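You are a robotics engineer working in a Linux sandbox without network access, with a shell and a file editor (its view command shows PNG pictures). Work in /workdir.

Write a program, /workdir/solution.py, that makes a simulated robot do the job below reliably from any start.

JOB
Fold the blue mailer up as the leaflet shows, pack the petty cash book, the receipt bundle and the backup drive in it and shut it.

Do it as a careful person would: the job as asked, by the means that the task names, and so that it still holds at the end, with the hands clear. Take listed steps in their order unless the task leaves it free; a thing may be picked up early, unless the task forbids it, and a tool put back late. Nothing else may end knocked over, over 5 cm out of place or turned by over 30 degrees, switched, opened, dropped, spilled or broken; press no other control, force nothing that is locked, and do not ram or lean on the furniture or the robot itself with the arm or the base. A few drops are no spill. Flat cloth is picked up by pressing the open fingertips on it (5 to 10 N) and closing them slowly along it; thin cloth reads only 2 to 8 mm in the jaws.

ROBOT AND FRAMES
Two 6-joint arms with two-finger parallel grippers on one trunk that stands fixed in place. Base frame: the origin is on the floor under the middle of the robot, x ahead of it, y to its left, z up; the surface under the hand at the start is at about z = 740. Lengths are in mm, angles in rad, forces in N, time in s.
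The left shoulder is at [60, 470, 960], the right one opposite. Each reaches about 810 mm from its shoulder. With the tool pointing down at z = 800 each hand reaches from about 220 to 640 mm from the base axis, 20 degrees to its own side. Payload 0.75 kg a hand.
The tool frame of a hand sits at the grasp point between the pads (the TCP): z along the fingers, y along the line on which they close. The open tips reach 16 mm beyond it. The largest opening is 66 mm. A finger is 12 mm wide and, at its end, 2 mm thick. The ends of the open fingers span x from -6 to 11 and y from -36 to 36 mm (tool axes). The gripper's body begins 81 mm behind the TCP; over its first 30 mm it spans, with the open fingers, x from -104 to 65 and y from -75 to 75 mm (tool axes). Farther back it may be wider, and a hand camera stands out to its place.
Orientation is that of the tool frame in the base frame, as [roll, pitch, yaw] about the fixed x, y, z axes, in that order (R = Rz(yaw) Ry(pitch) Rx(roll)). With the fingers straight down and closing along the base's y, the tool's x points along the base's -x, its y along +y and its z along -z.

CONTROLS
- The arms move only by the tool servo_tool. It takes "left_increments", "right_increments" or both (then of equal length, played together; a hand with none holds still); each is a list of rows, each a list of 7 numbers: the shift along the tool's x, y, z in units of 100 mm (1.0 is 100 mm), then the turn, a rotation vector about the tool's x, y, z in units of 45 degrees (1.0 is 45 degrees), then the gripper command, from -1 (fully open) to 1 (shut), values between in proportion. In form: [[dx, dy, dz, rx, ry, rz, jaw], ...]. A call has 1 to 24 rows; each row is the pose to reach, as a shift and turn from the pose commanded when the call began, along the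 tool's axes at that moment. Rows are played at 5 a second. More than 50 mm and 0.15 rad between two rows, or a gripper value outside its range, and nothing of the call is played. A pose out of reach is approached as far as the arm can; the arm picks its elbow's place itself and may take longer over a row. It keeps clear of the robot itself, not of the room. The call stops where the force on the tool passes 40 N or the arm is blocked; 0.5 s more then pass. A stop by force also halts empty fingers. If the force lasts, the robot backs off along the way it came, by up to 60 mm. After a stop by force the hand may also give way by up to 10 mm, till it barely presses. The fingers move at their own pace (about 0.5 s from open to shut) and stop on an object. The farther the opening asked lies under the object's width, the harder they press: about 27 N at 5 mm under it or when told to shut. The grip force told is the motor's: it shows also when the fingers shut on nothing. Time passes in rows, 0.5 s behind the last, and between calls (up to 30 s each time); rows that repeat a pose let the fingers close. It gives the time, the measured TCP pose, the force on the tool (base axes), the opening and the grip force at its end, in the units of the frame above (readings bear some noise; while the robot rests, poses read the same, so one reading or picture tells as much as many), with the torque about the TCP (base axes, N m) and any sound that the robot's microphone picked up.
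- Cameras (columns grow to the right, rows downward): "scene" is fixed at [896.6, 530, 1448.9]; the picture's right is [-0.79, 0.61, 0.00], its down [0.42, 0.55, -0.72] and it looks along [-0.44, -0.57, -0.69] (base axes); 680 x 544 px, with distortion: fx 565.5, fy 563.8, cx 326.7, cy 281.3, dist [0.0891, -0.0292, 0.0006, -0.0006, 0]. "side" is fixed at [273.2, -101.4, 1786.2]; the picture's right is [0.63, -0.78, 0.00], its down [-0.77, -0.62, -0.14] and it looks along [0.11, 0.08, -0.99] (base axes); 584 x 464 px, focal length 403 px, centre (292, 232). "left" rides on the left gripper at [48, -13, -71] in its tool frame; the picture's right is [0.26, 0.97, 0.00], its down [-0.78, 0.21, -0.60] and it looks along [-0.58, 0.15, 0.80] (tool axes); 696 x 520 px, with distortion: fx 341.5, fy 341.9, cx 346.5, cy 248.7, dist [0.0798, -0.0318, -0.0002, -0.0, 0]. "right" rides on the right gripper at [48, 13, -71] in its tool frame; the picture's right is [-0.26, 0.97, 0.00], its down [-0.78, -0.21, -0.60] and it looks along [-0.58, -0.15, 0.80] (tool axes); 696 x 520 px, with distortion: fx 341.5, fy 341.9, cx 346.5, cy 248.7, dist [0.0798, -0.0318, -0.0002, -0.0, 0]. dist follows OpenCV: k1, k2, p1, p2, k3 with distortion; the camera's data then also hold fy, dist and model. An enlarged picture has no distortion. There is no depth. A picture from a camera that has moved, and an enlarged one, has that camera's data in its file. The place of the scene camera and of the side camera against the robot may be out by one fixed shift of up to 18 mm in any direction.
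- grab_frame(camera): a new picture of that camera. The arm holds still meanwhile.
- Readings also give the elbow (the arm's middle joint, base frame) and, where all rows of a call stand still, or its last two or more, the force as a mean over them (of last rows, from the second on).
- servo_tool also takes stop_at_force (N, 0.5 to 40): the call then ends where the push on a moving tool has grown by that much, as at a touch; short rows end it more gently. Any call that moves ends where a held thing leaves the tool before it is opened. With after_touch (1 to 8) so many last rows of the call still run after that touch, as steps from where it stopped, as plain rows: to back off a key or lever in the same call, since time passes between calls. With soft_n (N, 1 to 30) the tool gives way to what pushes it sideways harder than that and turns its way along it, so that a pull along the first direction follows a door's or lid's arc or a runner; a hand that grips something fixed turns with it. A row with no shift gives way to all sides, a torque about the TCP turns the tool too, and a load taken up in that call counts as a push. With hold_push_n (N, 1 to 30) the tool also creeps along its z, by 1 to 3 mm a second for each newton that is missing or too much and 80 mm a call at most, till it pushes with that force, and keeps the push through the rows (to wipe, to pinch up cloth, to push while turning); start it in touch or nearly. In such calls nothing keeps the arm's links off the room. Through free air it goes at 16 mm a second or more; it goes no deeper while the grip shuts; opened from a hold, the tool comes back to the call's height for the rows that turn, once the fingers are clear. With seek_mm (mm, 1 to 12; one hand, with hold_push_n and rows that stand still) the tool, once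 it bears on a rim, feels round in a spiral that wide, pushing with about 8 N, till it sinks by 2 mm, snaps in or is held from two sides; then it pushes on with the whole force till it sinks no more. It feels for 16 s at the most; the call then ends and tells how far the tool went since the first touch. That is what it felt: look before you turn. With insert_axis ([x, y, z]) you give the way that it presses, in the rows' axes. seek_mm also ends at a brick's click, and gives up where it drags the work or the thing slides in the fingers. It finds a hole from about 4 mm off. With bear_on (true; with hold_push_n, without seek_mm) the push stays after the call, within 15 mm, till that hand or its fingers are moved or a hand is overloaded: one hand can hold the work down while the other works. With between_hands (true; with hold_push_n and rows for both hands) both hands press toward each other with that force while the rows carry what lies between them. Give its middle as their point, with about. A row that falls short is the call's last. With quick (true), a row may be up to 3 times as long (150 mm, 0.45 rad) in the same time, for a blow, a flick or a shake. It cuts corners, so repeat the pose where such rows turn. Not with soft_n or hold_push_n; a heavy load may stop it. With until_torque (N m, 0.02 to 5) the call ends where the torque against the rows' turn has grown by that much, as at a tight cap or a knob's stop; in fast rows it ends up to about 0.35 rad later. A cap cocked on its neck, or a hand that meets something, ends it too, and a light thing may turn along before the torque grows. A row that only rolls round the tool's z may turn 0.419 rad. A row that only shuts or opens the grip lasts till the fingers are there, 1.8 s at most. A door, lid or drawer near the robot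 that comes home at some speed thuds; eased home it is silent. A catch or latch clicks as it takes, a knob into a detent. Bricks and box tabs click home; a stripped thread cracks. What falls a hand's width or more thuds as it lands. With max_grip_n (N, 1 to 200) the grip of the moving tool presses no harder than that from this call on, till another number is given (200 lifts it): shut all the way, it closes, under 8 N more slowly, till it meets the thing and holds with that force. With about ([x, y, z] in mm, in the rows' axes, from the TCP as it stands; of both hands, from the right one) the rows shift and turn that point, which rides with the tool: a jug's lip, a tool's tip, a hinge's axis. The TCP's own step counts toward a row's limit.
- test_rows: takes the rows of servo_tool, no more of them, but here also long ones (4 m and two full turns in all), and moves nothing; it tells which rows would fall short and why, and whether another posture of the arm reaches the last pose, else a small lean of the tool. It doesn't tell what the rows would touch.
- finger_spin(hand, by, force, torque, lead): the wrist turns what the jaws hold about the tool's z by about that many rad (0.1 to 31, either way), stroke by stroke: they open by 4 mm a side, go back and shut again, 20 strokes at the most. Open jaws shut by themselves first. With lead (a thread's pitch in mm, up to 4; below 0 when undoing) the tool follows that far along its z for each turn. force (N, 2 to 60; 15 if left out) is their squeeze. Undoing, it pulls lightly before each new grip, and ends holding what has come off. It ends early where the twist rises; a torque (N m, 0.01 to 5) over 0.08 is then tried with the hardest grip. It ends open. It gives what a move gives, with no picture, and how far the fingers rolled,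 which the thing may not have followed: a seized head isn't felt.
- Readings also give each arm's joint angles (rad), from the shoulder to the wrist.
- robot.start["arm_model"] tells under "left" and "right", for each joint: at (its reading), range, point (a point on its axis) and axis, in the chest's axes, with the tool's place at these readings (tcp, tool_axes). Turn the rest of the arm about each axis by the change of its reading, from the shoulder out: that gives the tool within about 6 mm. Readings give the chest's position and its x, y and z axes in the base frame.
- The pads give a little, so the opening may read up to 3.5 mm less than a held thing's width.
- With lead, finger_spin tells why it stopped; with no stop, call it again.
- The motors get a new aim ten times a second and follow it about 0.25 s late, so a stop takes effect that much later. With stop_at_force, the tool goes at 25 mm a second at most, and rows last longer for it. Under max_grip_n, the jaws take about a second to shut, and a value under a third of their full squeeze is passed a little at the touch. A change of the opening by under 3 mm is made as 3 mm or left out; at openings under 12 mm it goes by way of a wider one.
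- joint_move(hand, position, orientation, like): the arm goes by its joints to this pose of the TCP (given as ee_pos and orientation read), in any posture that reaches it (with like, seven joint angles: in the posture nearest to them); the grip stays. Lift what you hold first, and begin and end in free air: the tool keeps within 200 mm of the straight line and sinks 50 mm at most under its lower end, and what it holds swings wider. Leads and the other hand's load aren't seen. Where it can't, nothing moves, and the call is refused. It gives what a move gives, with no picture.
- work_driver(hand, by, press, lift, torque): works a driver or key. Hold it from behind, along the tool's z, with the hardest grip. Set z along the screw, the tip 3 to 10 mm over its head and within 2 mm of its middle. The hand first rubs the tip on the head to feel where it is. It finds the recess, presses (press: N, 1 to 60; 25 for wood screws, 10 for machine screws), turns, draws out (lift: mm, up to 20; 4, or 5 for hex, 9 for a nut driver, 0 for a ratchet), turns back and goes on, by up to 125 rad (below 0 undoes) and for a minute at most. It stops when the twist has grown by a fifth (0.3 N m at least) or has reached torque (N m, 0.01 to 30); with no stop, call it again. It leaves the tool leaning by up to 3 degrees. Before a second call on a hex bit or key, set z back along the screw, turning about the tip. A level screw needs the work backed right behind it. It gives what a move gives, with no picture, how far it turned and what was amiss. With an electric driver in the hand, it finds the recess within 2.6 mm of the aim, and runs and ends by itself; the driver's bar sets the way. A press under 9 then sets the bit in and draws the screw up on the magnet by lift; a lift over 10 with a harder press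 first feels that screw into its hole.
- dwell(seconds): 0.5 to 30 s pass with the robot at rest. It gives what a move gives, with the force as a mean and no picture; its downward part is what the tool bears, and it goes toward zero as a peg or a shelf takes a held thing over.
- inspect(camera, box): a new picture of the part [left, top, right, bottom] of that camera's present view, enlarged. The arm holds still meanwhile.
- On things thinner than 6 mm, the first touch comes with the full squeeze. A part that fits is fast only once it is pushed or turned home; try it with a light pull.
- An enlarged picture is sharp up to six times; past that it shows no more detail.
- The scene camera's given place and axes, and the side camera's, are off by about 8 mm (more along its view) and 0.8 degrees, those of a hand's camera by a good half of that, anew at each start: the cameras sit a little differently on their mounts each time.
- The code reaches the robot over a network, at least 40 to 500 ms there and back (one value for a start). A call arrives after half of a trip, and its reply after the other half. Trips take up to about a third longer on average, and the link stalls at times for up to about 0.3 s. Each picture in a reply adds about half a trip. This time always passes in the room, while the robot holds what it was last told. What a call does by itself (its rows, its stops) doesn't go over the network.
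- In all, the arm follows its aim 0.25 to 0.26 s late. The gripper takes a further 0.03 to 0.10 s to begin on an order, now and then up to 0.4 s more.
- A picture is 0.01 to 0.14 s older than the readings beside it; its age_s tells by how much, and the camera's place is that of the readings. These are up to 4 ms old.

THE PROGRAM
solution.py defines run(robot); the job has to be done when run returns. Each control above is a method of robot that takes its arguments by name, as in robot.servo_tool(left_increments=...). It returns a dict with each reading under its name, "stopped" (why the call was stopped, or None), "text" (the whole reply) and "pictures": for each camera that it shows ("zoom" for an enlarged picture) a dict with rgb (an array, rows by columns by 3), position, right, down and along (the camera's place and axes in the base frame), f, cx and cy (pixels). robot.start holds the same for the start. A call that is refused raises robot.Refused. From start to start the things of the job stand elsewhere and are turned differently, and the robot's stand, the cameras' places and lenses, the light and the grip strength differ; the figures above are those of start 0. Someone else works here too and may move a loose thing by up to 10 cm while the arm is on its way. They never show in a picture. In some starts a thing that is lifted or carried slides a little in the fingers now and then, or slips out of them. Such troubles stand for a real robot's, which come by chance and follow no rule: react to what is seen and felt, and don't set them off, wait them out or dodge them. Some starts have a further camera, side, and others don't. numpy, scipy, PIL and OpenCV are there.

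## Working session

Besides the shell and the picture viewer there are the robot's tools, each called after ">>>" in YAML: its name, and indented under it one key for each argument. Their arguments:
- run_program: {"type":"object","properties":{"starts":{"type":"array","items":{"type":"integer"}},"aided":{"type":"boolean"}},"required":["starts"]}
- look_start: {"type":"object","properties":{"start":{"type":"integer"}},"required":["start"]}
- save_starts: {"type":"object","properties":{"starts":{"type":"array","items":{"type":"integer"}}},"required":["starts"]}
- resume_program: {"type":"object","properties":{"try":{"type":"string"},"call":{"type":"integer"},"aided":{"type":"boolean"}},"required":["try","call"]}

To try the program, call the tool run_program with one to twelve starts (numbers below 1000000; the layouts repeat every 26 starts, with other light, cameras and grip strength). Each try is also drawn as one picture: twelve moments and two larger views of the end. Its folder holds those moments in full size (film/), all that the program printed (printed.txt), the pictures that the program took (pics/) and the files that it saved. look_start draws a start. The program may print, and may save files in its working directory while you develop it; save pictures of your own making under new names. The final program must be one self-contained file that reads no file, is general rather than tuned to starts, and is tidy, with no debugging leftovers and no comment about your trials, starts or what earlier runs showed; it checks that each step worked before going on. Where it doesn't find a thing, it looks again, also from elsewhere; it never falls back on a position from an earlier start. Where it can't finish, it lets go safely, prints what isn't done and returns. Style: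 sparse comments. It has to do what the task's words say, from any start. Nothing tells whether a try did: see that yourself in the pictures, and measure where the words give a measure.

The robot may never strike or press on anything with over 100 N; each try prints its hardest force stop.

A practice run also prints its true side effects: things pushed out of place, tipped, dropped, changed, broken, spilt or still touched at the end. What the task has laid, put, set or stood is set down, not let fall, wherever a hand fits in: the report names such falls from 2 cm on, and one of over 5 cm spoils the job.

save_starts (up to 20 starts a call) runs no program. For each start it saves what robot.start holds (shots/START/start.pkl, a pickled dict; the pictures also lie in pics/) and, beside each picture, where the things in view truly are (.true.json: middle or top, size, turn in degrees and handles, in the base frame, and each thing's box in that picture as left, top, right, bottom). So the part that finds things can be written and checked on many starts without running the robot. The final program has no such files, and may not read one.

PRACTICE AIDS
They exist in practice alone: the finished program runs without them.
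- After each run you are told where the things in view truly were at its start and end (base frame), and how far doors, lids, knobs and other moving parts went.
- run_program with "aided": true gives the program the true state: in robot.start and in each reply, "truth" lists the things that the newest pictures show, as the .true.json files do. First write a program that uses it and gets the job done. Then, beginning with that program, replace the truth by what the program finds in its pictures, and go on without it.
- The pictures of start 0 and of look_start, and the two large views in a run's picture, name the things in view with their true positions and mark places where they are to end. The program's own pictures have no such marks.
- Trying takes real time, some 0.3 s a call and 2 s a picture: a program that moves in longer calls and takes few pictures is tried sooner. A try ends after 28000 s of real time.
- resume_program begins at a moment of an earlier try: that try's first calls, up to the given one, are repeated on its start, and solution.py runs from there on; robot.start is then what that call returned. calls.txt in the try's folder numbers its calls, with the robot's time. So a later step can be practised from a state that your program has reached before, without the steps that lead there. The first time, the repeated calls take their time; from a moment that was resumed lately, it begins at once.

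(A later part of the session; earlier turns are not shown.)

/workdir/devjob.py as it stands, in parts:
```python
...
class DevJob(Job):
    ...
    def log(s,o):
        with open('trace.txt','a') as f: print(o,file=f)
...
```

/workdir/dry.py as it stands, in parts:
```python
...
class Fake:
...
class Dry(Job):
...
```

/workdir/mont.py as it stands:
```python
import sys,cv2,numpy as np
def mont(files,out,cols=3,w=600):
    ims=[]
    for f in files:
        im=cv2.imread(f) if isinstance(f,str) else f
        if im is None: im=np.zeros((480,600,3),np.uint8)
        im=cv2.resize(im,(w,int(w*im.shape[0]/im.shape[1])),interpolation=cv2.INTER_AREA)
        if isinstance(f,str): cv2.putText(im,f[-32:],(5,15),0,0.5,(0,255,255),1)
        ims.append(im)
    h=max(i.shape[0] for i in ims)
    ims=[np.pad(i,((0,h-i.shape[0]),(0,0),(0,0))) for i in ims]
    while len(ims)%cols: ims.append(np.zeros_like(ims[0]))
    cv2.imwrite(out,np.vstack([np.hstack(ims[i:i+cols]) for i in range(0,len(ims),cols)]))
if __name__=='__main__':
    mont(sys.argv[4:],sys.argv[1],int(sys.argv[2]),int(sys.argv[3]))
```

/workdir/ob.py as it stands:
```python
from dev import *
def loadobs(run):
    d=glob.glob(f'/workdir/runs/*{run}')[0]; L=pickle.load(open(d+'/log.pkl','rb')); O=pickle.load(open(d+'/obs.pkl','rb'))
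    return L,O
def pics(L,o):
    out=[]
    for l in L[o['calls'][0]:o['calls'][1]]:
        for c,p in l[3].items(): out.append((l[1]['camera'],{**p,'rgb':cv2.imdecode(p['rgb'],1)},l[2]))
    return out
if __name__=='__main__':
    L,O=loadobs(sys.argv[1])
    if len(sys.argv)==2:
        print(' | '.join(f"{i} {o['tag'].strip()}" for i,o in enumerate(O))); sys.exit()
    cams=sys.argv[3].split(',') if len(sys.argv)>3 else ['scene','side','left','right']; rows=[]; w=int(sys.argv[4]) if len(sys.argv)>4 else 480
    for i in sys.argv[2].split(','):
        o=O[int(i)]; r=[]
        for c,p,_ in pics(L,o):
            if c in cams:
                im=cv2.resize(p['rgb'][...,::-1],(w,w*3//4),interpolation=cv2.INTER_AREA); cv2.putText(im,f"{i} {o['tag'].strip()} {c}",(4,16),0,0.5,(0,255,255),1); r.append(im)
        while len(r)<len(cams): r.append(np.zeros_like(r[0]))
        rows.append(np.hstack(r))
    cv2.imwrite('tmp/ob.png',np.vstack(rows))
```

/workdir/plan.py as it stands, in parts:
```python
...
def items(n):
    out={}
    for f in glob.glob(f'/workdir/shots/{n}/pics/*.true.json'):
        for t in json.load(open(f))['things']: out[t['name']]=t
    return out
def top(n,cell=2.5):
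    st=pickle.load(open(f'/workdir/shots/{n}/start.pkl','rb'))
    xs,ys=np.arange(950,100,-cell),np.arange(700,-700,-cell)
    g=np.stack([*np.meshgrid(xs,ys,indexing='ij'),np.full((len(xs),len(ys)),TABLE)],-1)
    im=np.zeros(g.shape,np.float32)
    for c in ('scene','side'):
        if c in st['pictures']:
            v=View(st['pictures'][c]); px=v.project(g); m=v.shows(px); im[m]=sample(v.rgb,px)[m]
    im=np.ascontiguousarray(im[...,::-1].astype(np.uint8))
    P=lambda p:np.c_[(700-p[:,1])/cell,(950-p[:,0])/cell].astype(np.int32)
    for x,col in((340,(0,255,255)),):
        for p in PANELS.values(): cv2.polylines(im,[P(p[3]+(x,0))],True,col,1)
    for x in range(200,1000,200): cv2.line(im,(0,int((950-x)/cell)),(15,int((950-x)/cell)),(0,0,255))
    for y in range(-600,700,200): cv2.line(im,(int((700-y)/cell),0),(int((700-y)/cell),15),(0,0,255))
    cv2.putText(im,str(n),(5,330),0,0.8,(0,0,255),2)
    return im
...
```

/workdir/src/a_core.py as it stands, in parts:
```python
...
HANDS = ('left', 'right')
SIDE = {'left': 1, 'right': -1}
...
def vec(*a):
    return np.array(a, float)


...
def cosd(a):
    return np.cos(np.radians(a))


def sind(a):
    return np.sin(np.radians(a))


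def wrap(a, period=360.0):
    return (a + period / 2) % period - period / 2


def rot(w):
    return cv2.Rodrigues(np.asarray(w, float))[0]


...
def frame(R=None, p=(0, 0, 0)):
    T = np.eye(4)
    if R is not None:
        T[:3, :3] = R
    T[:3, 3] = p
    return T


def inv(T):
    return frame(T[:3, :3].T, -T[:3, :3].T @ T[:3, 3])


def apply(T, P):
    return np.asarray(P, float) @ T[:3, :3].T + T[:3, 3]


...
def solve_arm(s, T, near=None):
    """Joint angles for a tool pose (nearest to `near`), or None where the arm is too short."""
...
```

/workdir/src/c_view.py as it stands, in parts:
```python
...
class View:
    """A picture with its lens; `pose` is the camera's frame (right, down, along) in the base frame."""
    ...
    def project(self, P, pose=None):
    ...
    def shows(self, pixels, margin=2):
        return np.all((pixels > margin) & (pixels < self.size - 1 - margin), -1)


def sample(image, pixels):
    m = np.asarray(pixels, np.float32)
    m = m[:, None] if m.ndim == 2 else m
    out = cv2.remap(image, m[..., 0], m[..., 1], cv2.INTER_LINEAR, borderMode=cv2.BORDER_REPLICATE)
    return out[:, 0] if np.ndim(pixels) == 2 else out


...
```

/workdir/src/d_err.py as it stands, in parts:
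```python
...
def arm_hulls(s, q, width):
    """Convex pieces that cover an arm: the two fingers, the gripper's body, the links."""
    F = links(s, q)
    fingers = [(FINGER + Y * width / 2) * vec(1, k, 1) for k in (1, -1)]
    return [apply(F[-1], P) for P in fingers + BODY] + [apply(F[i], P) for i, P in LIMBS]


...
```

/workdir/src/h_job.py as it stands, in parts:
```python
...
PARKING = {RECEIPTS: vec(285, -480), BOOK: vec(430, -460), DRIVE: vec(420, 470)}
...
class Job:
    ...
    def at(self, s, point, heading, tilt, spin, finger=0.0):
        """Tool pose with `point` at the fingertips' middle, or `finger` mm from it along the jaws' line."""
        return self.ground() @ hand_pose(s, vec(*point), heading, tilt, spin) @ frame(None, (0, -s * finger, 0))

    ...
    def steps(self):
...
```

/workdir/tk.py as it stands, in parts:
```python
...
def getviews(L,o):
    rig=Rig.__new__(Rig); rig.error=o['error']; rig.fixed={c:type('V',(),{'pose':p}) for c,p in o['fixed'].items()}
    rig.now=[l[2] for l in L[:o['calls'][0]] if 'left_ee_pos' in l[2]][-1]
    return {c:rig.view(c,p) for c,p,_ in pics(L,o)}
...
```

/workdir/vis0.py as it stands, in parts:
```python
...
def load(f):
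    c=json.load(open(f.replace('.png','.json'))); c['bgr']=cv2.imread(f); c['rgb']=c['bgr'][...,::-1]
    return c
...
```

```bash
cd /workdir; grep -h CAL runs/036_*/printed.txt | tr '\n' ' '; cat > src/f_xitems.py <<'E'


# ---------------------------------------------------------------- finding the three things

BOOK, RECEIPTS, DRIVE = 'petty cash book', 'receipt bundle', 'backup drive'
THICK = 15.0
# patches of each top face: from, to along its length; from, to across it; brightness and redness against the table
LOOKS = {BOOK: [(-56, 56, -28, 28, -0.3, 1.0), (-56, 56, 21, 28, -0.7, 0.15), (14, 35, -17, 13, 0.0, 0.65)],
         RECEIPTS: [(-57.5, 57.5, -28, 28, 0.35, 0.0), (-50, 52, -22, 22, 0.22, 0.0), (-3, 3, -28, 28, 0.0, 0.75)],
         DRIVE: [(-50, 50, -27, 27, -0.9, 0.0), (-16, 16, -20, 20, 0.25, 0.0)]}


def from_above(views, corner, counts, cell, z):
    """Brightness and redness at height z, merged over the views; the table and the blue card count as zero."""
    axes = [corner[k] + cell * np.arange(counts[k]) for k in (0, 1)]
    grid = np.stack([*np.meshgrid(*axes, indexing='ij'), np.full(counts, z)], -1)
    total, weights = np.zeros((*counts, 2), np.float32), np.full(counts, 1e-6, np.float32)
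    for view in views:
        px, depth = view.project(grid), apply(inv(view.pose), grid)[..., 2]
        red, green, blue = cv2.split(sample(view.rgb, px))
        good = view.shows(px) & (depth > 40) & (sample(view.hidden, px) < 0.1) & (blue - red < 0.27 * (blue + red + 14))
        if good.sum() > 300:
            signs = np.stack([np.log(red + green + blue + 30), np.log((red + 10) / (green + 10))], -1)
            weight = good * (view.focal[0] / np.maximum(depth, 40)) ** 2
            total += (signs - np.median(signs[good], 0)) * weight[..., None]
            weights += weight
    return np.clip(total / weights[..., None], (-1.2, -0.1), (0.7, 1.2)).astype(np.float32)


def match_item(name, picture, cell, yaws):
    """The best match of a thing's look: score, row and column of its middle, yaw."""
    half = int(68 / cell)
    size = (2 * half + 1,) * 2
    span = np.arange(-half, half + 1) * cell
    x, y = np.meshgrid(span, span, indexing='ij')
    energy = (cv2.blur(picture ** 2, size) - cv2.blur(picture, size) ** 2).sum(-1)[half:-half, half:-half] * x.size
    best = []
    for yaw in yaws:
        a, b, look = x * cosd(yaw) + y * sind(yaw), y * cosd(yaw) - x * sind(yaw), np.zeros((*size, 2))
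        for a0, a1, b0, b1, *colour in LOOKS[name]:
            cover = np.clip(np.min([a - a0, a1 - a, b - b0, b1 - b], 0) / cell + 0.5, 0, 1)
            look += (colour - look) * cover[..., None]
        look = (look - look.mean((0, 1))).astype(np.float32)
        own = np.sum(look ** 2)
        score = cv2.matchTemplate(picture, look, cv2.TM_CCORR) / np.sqrt(own * (np.maximum(energy, 0) + 0.15 * own))
        i, j = np.unravel_index(score.argmax(), score.shape)
        best.append((score[i, j], i + half, j + half, yaw))
    return max(best)


def find_item(name, views, middle, spans, z):
    """Score and (x, y, yaw of its length) of a thing whose middle lies within `spans` of `middle`."""
    yaws = np.arange(0, 360 if name == BOOK else 180, 10)
    for cell in (3.0, 1.0):
        corner = middle - spans - 68
        picture = from_above(views, corner, tuple((2 * (spans + 68) / cell).astype(int) + 1), cell, z)
        score, i, j, yaw = match_item(name, picture, cell, yaws)
        middle, spans, yaws = corner + cell * vec(i, j), vec(25, 25), yaw + np.arange(-9, 10, 1.5)
    return score, vec(*middle, yaw)
E
sed -i "/^BOOK, RECEIPTS, DRIVE = /d; /^THICK = 15.0/d" src/h_job.py
cat > it1.py <<'E'
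from tk import *
from multiprocessing import Pool
CAMS=sys.argv[2].split(',')
def one(run):
    L,O=loadobs(run); out=[]
    for i,o in enumerate(O):
        if o['kind']!='items' and o['tag']!='packed': continue
        V=[v for c,v in getviews(L,o).items() if c in CAMS]; s=f'{run} {i}'; t0=time.process_time()
        for lv,k in enumerate((BOOK,RECEIPTS,DRIVE)):
            t=o['truth'].get(k)
            if t is None: s+=' -'; continue
            z=t['centre'][2]+7.5
            if z>757: sc,p=find_item(k,V,o['place'][:2],vec(45,75),z)
            else: sc,p=find_item(k,V,vec(500,0),vec(290,600),755)
            e=np.r_[p[:2]-t['centre'][:2]-o['gauge'][:2],wrap(p[2]-t['yaw']-90,180)]
            s+=f" {k[0]}{'B' if z>757 else ''} {sc:.2f} "+(f'!!{e.round()}' if np.abs(e).max()>3.5 else f'{np.abs(e).max():.0f}')
        out.append(s+f' t{time.process_time()-t0:.1f}')
    return out
runs=[os.path.basename(d) for p in sys.argv[1].split(',') for d in sorted(glob.glob(f'runs/{p}*'))]
for r in Pool(2).map(one,runs,1): print('\n'.join(r))
E
python3 it1.py 036,045 scene,side,left,right
```

```text
CAL 22 4.1 CAL 22 3.8 CAL 22 2.5 CAL 21 4.6 CAL 21 3.5 CAL 22 2.5 CAL 21 4.5 CAL 21 3.8 036_start0 1 p 0.76 2 r 0.68 !![2. 4. 1.] b 0.71 !![-2.  6. -2.] t1.0
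036_start0 2 p 0.87 1 r 0.69 !![ 4. -1. -0.] b 0.68 !![-5.  4. -6.] t0.9
036_start0 3 p 0.87 1 r 0.70 !![ 4. -1. -0.] b 0.69 !![-5.  4. -6.] t0.9
036_start0 4 p 0.79 !![1. 4. 2.] r 0.69 !![ 4. -1. -0.] b 0.66 !![-5.  4. -6.] t0.9
036_start13 1 p 0.82 !![-3. -5.  0.] r 0.71 3 b 0.68 !![-0. -6. -2.] t1.0
036_start13 2 p 0.84 !![-3. -5.  0.] r 0.68 !![-4.  0.  0.] b 0.45 !![ 339. -801.   -2.] t1.0
036_start13 3 p 0.84 !![-3. -5.  0.] r 0.68 !![-4.  0.  0.] b 0.45 !![ 339. -800.   -2.] t0.9
036_start13 4 p 0.85 !![-4. -3.  0.] r 0.68 !![-4.  0.  0.] b 0.45 !![ 339. -801.   -2.] t0.9
036_start15 1 p 0.81 3 r 0.55 2 b 0.63 3 t1.0
036_start15 2 p 0.80 3 r 0.38 !![-70. 253.  -4.] b 0.49 3 t0.9
036_start15 3 p 0.80 3 r 0.38 !![-70. 253.  -4.] b 0.49 3 t0.9
036_start15 4 p 0.65 3 r 0.38 !![-70. 253.  -4.] b 0.52 !![ 3.  4. -2.] t0.9
036_start17 1 p 0.71 3 r 0.62 !![5. 4. 0.] b 0.76 !![-6.  1.  0.] t0.9
036_start17 2 p 0.75 2 r 0.34 !![ -78. 1104.    7.] b 0.65 !![-8. -2.  0.] t0.9
036_start17 3 p 0.75 2 r 0.34 !![ -78. 1104.    7.] b 0.66 !![-8. -2.  0.] t0.9
036_start17 4 p 0.77 !![4. 3. 2.] r 0.35 !![ -78. 1104.    7.] b 0.63 !![-8. -2.  0.] t0.9
036_start2 1 p 0.76 3 r 0.64 2 b 0.62 !![  2.  -0. -10.] t0.9
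036_start2 2 p 0.83 3 r 0.72 2 b 0.52 !![ 335. -860.   32.] t0.9
036_start2 3 p 0.83 3 r 0.71 2 b 0.51 !![ 335. -860.   32.] t0.9
036_start2 4 p 0.81 3 r 0.71 2 b 0.51 !![ 335. -860.   32.] t0.9
036_start3 1 p 0.74 !![-5. -4. -1.] r 0.59 2 b 0.61 !![-2. -6. -2.] t0.9
036_start3 2 p 0.76 !![-4. -4. -1.] r 0.72 3 b 0.47 !![ 328. -550.   12.] t0.9
036_start3 3 p 0.76 !![-4. -4. -1.] r 0.72 3 b 0.47 !![ 328. -550.   12.] t0.9
036_start3 4 p 0.78 !![-4. -2.  1.] r 0.73 3 b 0.47 !![ 328. -550.   13.] t0.9
036_start4 1 p 0.83 3 r 0.66 3 b 0.69 2 t0.9
036_start4 2 p 0.84 !![-4. -2. -0.] r 0.57 3 b 0.72 !![ 4. -1.  0.] t0.9
036_start4 3 p 0.84 !![-4. -2. -0.] r 0.57 3 b 0.72 !![ 4. -1.  0.] t0.9
036_start4 4 p 0.79 !![-4.  1. -0.] r 0.58 3 b 0.72 !![ 4. -1.  0.] t0.9
036_start8 1 p 0.72 !![-5. -6. -1.] r 0.61 3 b 0.69 !![-6. -2.  0.] t0.9
036_start8 2 p 0.68 !![-4. -5.  0.] r 0.31 !![ 369. 1091.  -36.] b 0.63 3 t0.9
036_start8 3 p 0.68 !![-4. -5.  0.] r 0.31 !![ 369. 1091.  -34.] b 0.63 3 t0.9
036_start8 4 p 0.77 !![-4. -0.  0.] r 0.31 !![ 369. 1090.  -34.] b 0.61 3 t0.9
045_start2 9 p 0.87 3 r 0.76 2 b 0.52 !![14. -3. 12.] t0.9
045_start2 10 p 0.78 2 r 0.56 2 b 0.57 !![11. -4.  8.] t0.9
045_start2 13 pB 0.60 2 r 0.30 !![-40. 506. -30.] b 0.38 !![ 106. -983.   50.] t0.7
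045_start2 14 pB 0.65 2 r 0.77 2 b 0.57 !![10. -3.  8.] t0.6
045_start2 15 pB 0.65 2 r 0.53 1 b 0.57 !![10. -3.  8.] t0.6
045_start2 18 pB 0.14 !![-46. -67.   8.] rB 0.66 1 b 0.43 !![ -85. -474.   30.] t0.5
045_start2 19 pB 0.14 !![-50.  15.  -3.] rB 0.65 0 b 0.57 !![10. -3.  9.] t0.5
045_start2 20 pB 0.14 !![-48. -66.   8.] rB 0.65 1 b 0.59 2 t0.5
045_start2 23 pB 0.12 !![-46. -67.  12.] rB 0.49 2 bB 0.40 !![-50. -45.  -2.] t0.3
```

```bash
cd /workdir; cat > it2.py <<'E'
from tk import *
rows=[]
for a in sys.argv[1:]:
    run,i=a.split(':'); L,O=loadobs(run); o=O[int(i)]; V=getviews(L,o); r=[]
    for vs in [[v] for v in V.values()]+[list(V.values())]:
        m=from_above(vs,vec(142,-668),(239,446),3.0,755)
        im=np.stack([128+m[...,0]*100,128+m[...,0]*100,128+m[...,0]*100+m[...,1]*120],-1).clip(0,255).astype(np.uint8)[::-1,::-1]
        r.append(cv2.resize(im,None,fx=0.84,fy=0.84))
    rows.append(np.hstack(r))
cv2.imwrite('tmp/a.png',np.vstack(rows))
E
python3 it2.py 036_start0:2 036_start13:2 036_start15:2 036_start17:2 036_start2:2 045_start2:9
```

```text
(no output)
```

View /workdir/tmp/a.png

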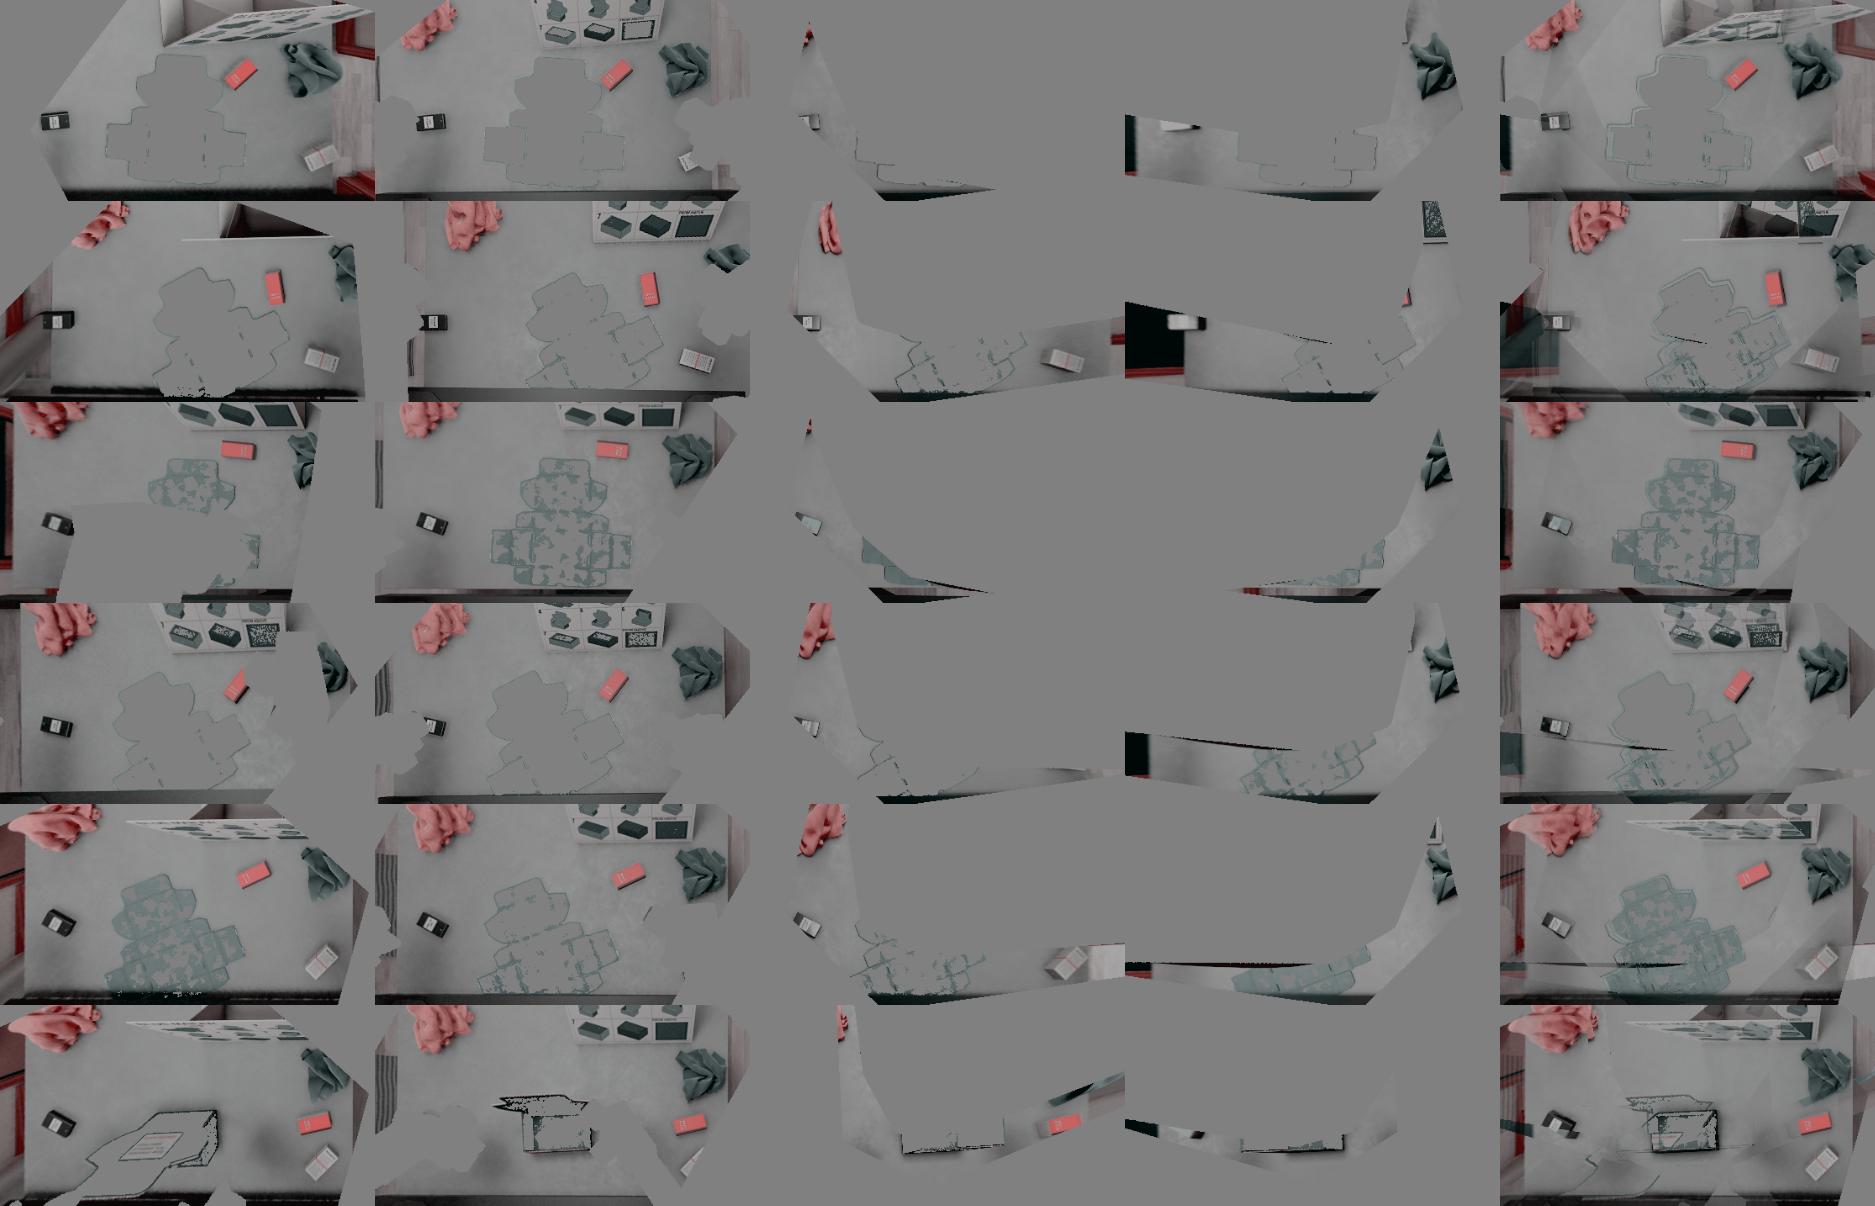

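```bash
cd /workdir; python3 - <<'E'
from dev import *
T=[]
for n in range(20):
    s=pickle.load(open(f'shots/{n}/start.pkl','rb')); g=np.stack([*np.meshgrid(np.arange(900,100,-4.),np.arange(850,-850,-4.),indexing='ij'),np.full((200,425),740.)],-1)
    im=np.zeros((200,425,3))
    for c in('scene','side'):
        v=View(s['pictures'][c]); px=v.project(g); ok=v.shows(px); im[ok]=sample(v.rgb,px)[ok]
    im=np.ascontiguousarray(im[...,::-1].astype(np.uint8))
    for p in PARKING.values(): cv2.circle(im,(int((850-p[1])/4),int((900-p[0])/4)),16,(0,255,255),1)
    cv2.putText(im,str(n),(3,14),0,0.5,(0,255,255)); T.append(im)
cv2.imwrite('tmp/a.png',np.vstack([np.hstack(T[i:i+4]) for i in range(0,20,4)]))
E
```

```text
(no output)
```

View /workdir/tmp/a.png

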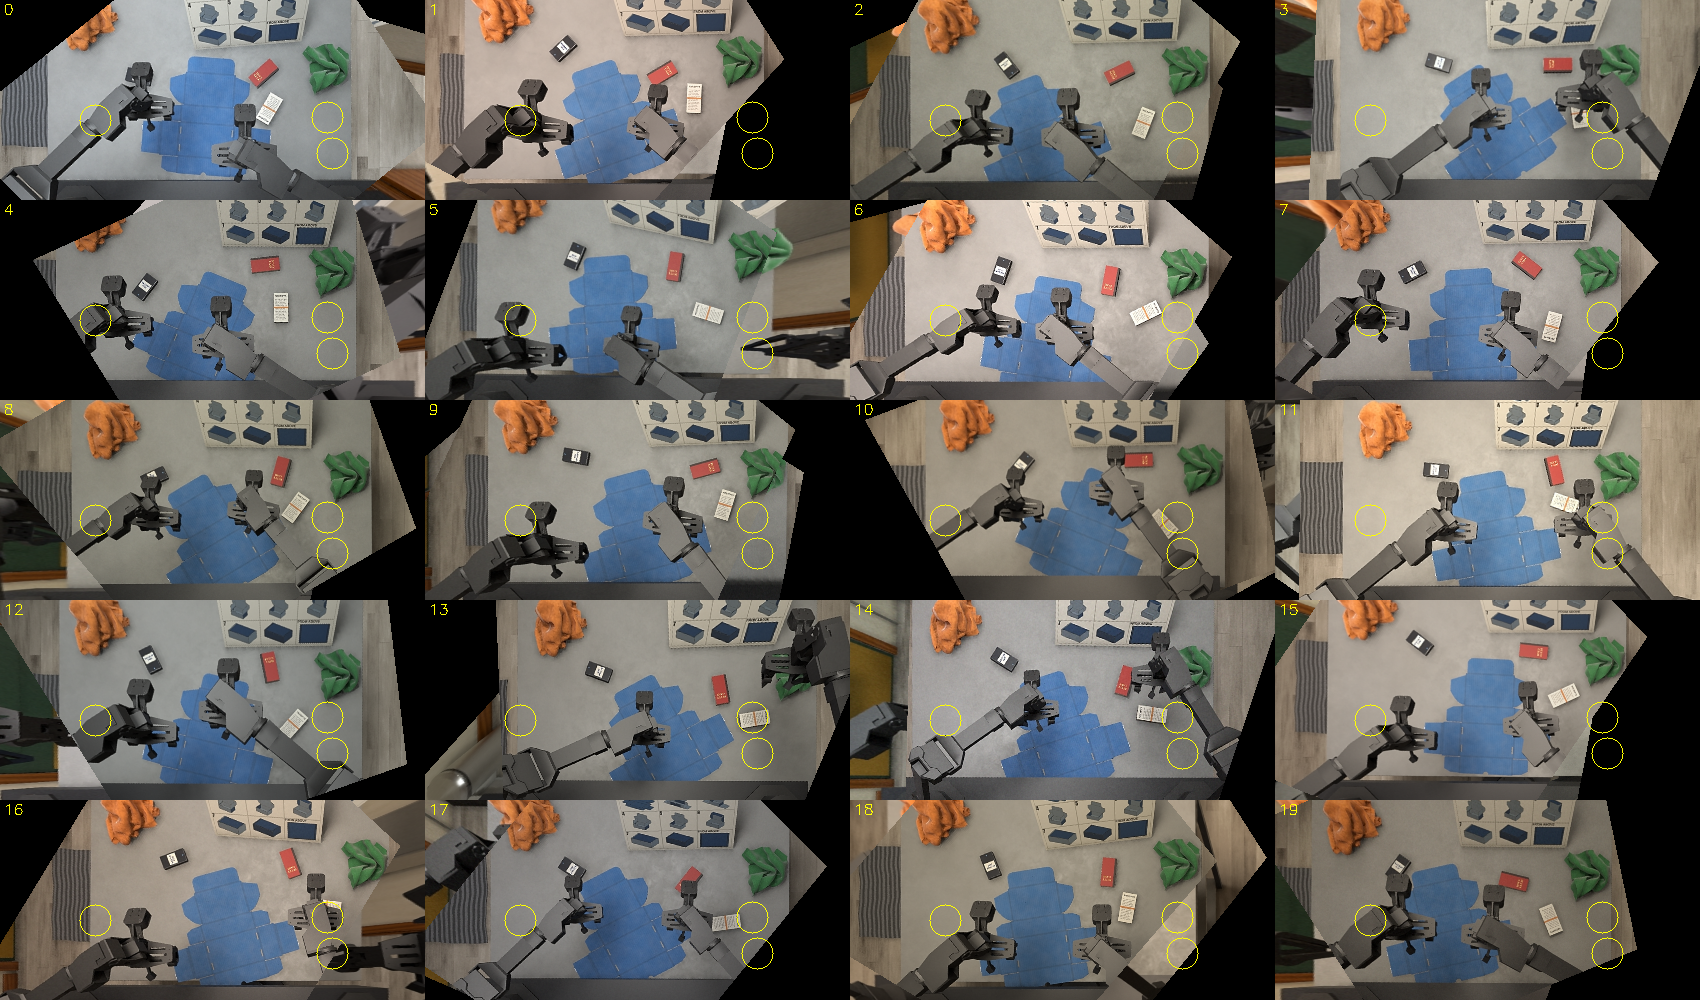

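```bash
cd /workdir; cat > foot.py <<'E'
from dry import *
import dry
low=np.full((200,300),99.)
class F2(Fake):
    rec=False
    def servo_tool(s,**k):
        T0=dict(s.cmd); q=dict(s.q)
        for h in HANDS:
            for r in k.get(h+'_increments',[]) if s.rec else []:
                r=np.array(r); q[h]=solve_arm(SIDE[h],T0[h]@frame(rot(r[3:6]*np.pi/4),r[:3]*100),q[h])
                for H in arm_hulls(SIDE[h],q[h],33*(1-r[6]))[:7]:
                    P=np.linspace(H[:,None],H[None],9).reshape(-1,3); P=P[P[:,2]<790]
                    np.minimum.at(low,(((900-P[:,0])/4).astype(int).clip(0,199),((600-P[:,1])/4).astype(int).clip(0,299)),P[:,2]-740)
        return Fake.servo_tool(s,**k)
o={}
for f in glob.glob('shots/2/pics/*.true.json'):
    for t in json.load(open(f))['things']: o[t['name']]=t
f=F2(); f.on=False; j=f.job=Dry(f); b=o['blue mailer']; j.place=vec(*b['centre'][:2],b['yaw']+90); j.items={k:vec(*o[k]['centre'][:2],o[k]['yaw']+90) for k in PARKING}
for name,step in j.steps():
    f.rec=name!='clear'
    if name=='book': break
    step()
low=cv2.erode(low,np.ones((3,3)))
print('    y',' '.join(f'{y:4d}' for y in range(460,-461,-40) if abs(y)>240))
for x in range(560,199,-30): print(f'x{x:4d}',' '.join(f'{low[(900-x)//4-3:(900-x)//4+4,(600-y)//4-5:(600-y)//4+5].min():4.0f}' for y in range(460,-461,-40) if abs(y)>240))
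E
python3 foot.py
```

```text
    y  460  420  380  340  300  260 -260 -300 -340 -380 -420 -460
x 560   99   99   99   47   31   12   44   36   99   99   99   99
x 530   99   99   99   40   20   10   15   20   99   99   99   99
x 500   99   99   99   99   18   13   15   18   99   99   99   99
x 470   99   99   99   99   21   16   16   21   99   99   99   99
x 440   99   99   99   99   24   18   18   24   99   99   99   99
x 410   99   99   99   40   25   -2   -2   25   40   99   99   99
x 380   99   99   24   24   21   -2   -2   21   24   24   99   99
x 350   99   99   20   20   21   21   21   21   20   20   99   99
x 320   99   99   19   19   28   26   34   47   19   19   99   99
x 290   99   99   99   47   39   15   36   47   47   99   99   99
x 260   99   99   99   99   33   14   39   99   99   99   99   99
x 230   99   99   99   99   32   22   42   99   99   99   99   99
x 200   99   99   99   99   99   99   99   99   99   99   99   99
```

```bash
cd /workdir; ls; wc -l src/*.py devjob.py devtail.py; cat mk.sh
```

```text
__pycache__
an1.py
an2.py
c1.py
c2.py
c3.py
c4.py
cal.pkl
cal1.py
cal2.py
cal3.py
chk.py
dev.py
devjob.py
devtail.py
dry.py
dump.py
e1.py
e10.py
e11.py
e12.py
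e13.py
e14.py
e15.py
e16.py
e17.py
e18.py
e19.py
e2.py
e20.py
e3.py
e4.py
e5.py
e6.py
e7.py
e8.py
e9.py
foot.py
fr.py
fr2.py
fr3.py
fr4.py
fr5.py
geo.py
hull.py
it0.py
it1.py
it2.py
ks.py
lg.py
lib0.py
locals.json
mk.sh
mont.py
ob.py
opt.py
pics
plan.py
poses.json
runs
s1.py
s2.py
shots
sim2d.py
solution.py
src
st.py
start0
tk.py
tk2.py
tk3.py
tmp
vis0.py
x_common.py
  144 src/a_core.py
   91 src/b_box.py
   85 src/c_view.py
  109 src/d_err.py
  240 src/e_rig.py
  175 src/f_track.py
   59 src/f_xitems.py
   48 src/g_cal.py
  537 src/h_job.py
   86 devjob.py
   45 devtail.py
 1619 total
#!/bin/bash
cat src/[a-y]_*.py "$@" devtail.py > solution.py; python3 -m py_compile solution.py
```

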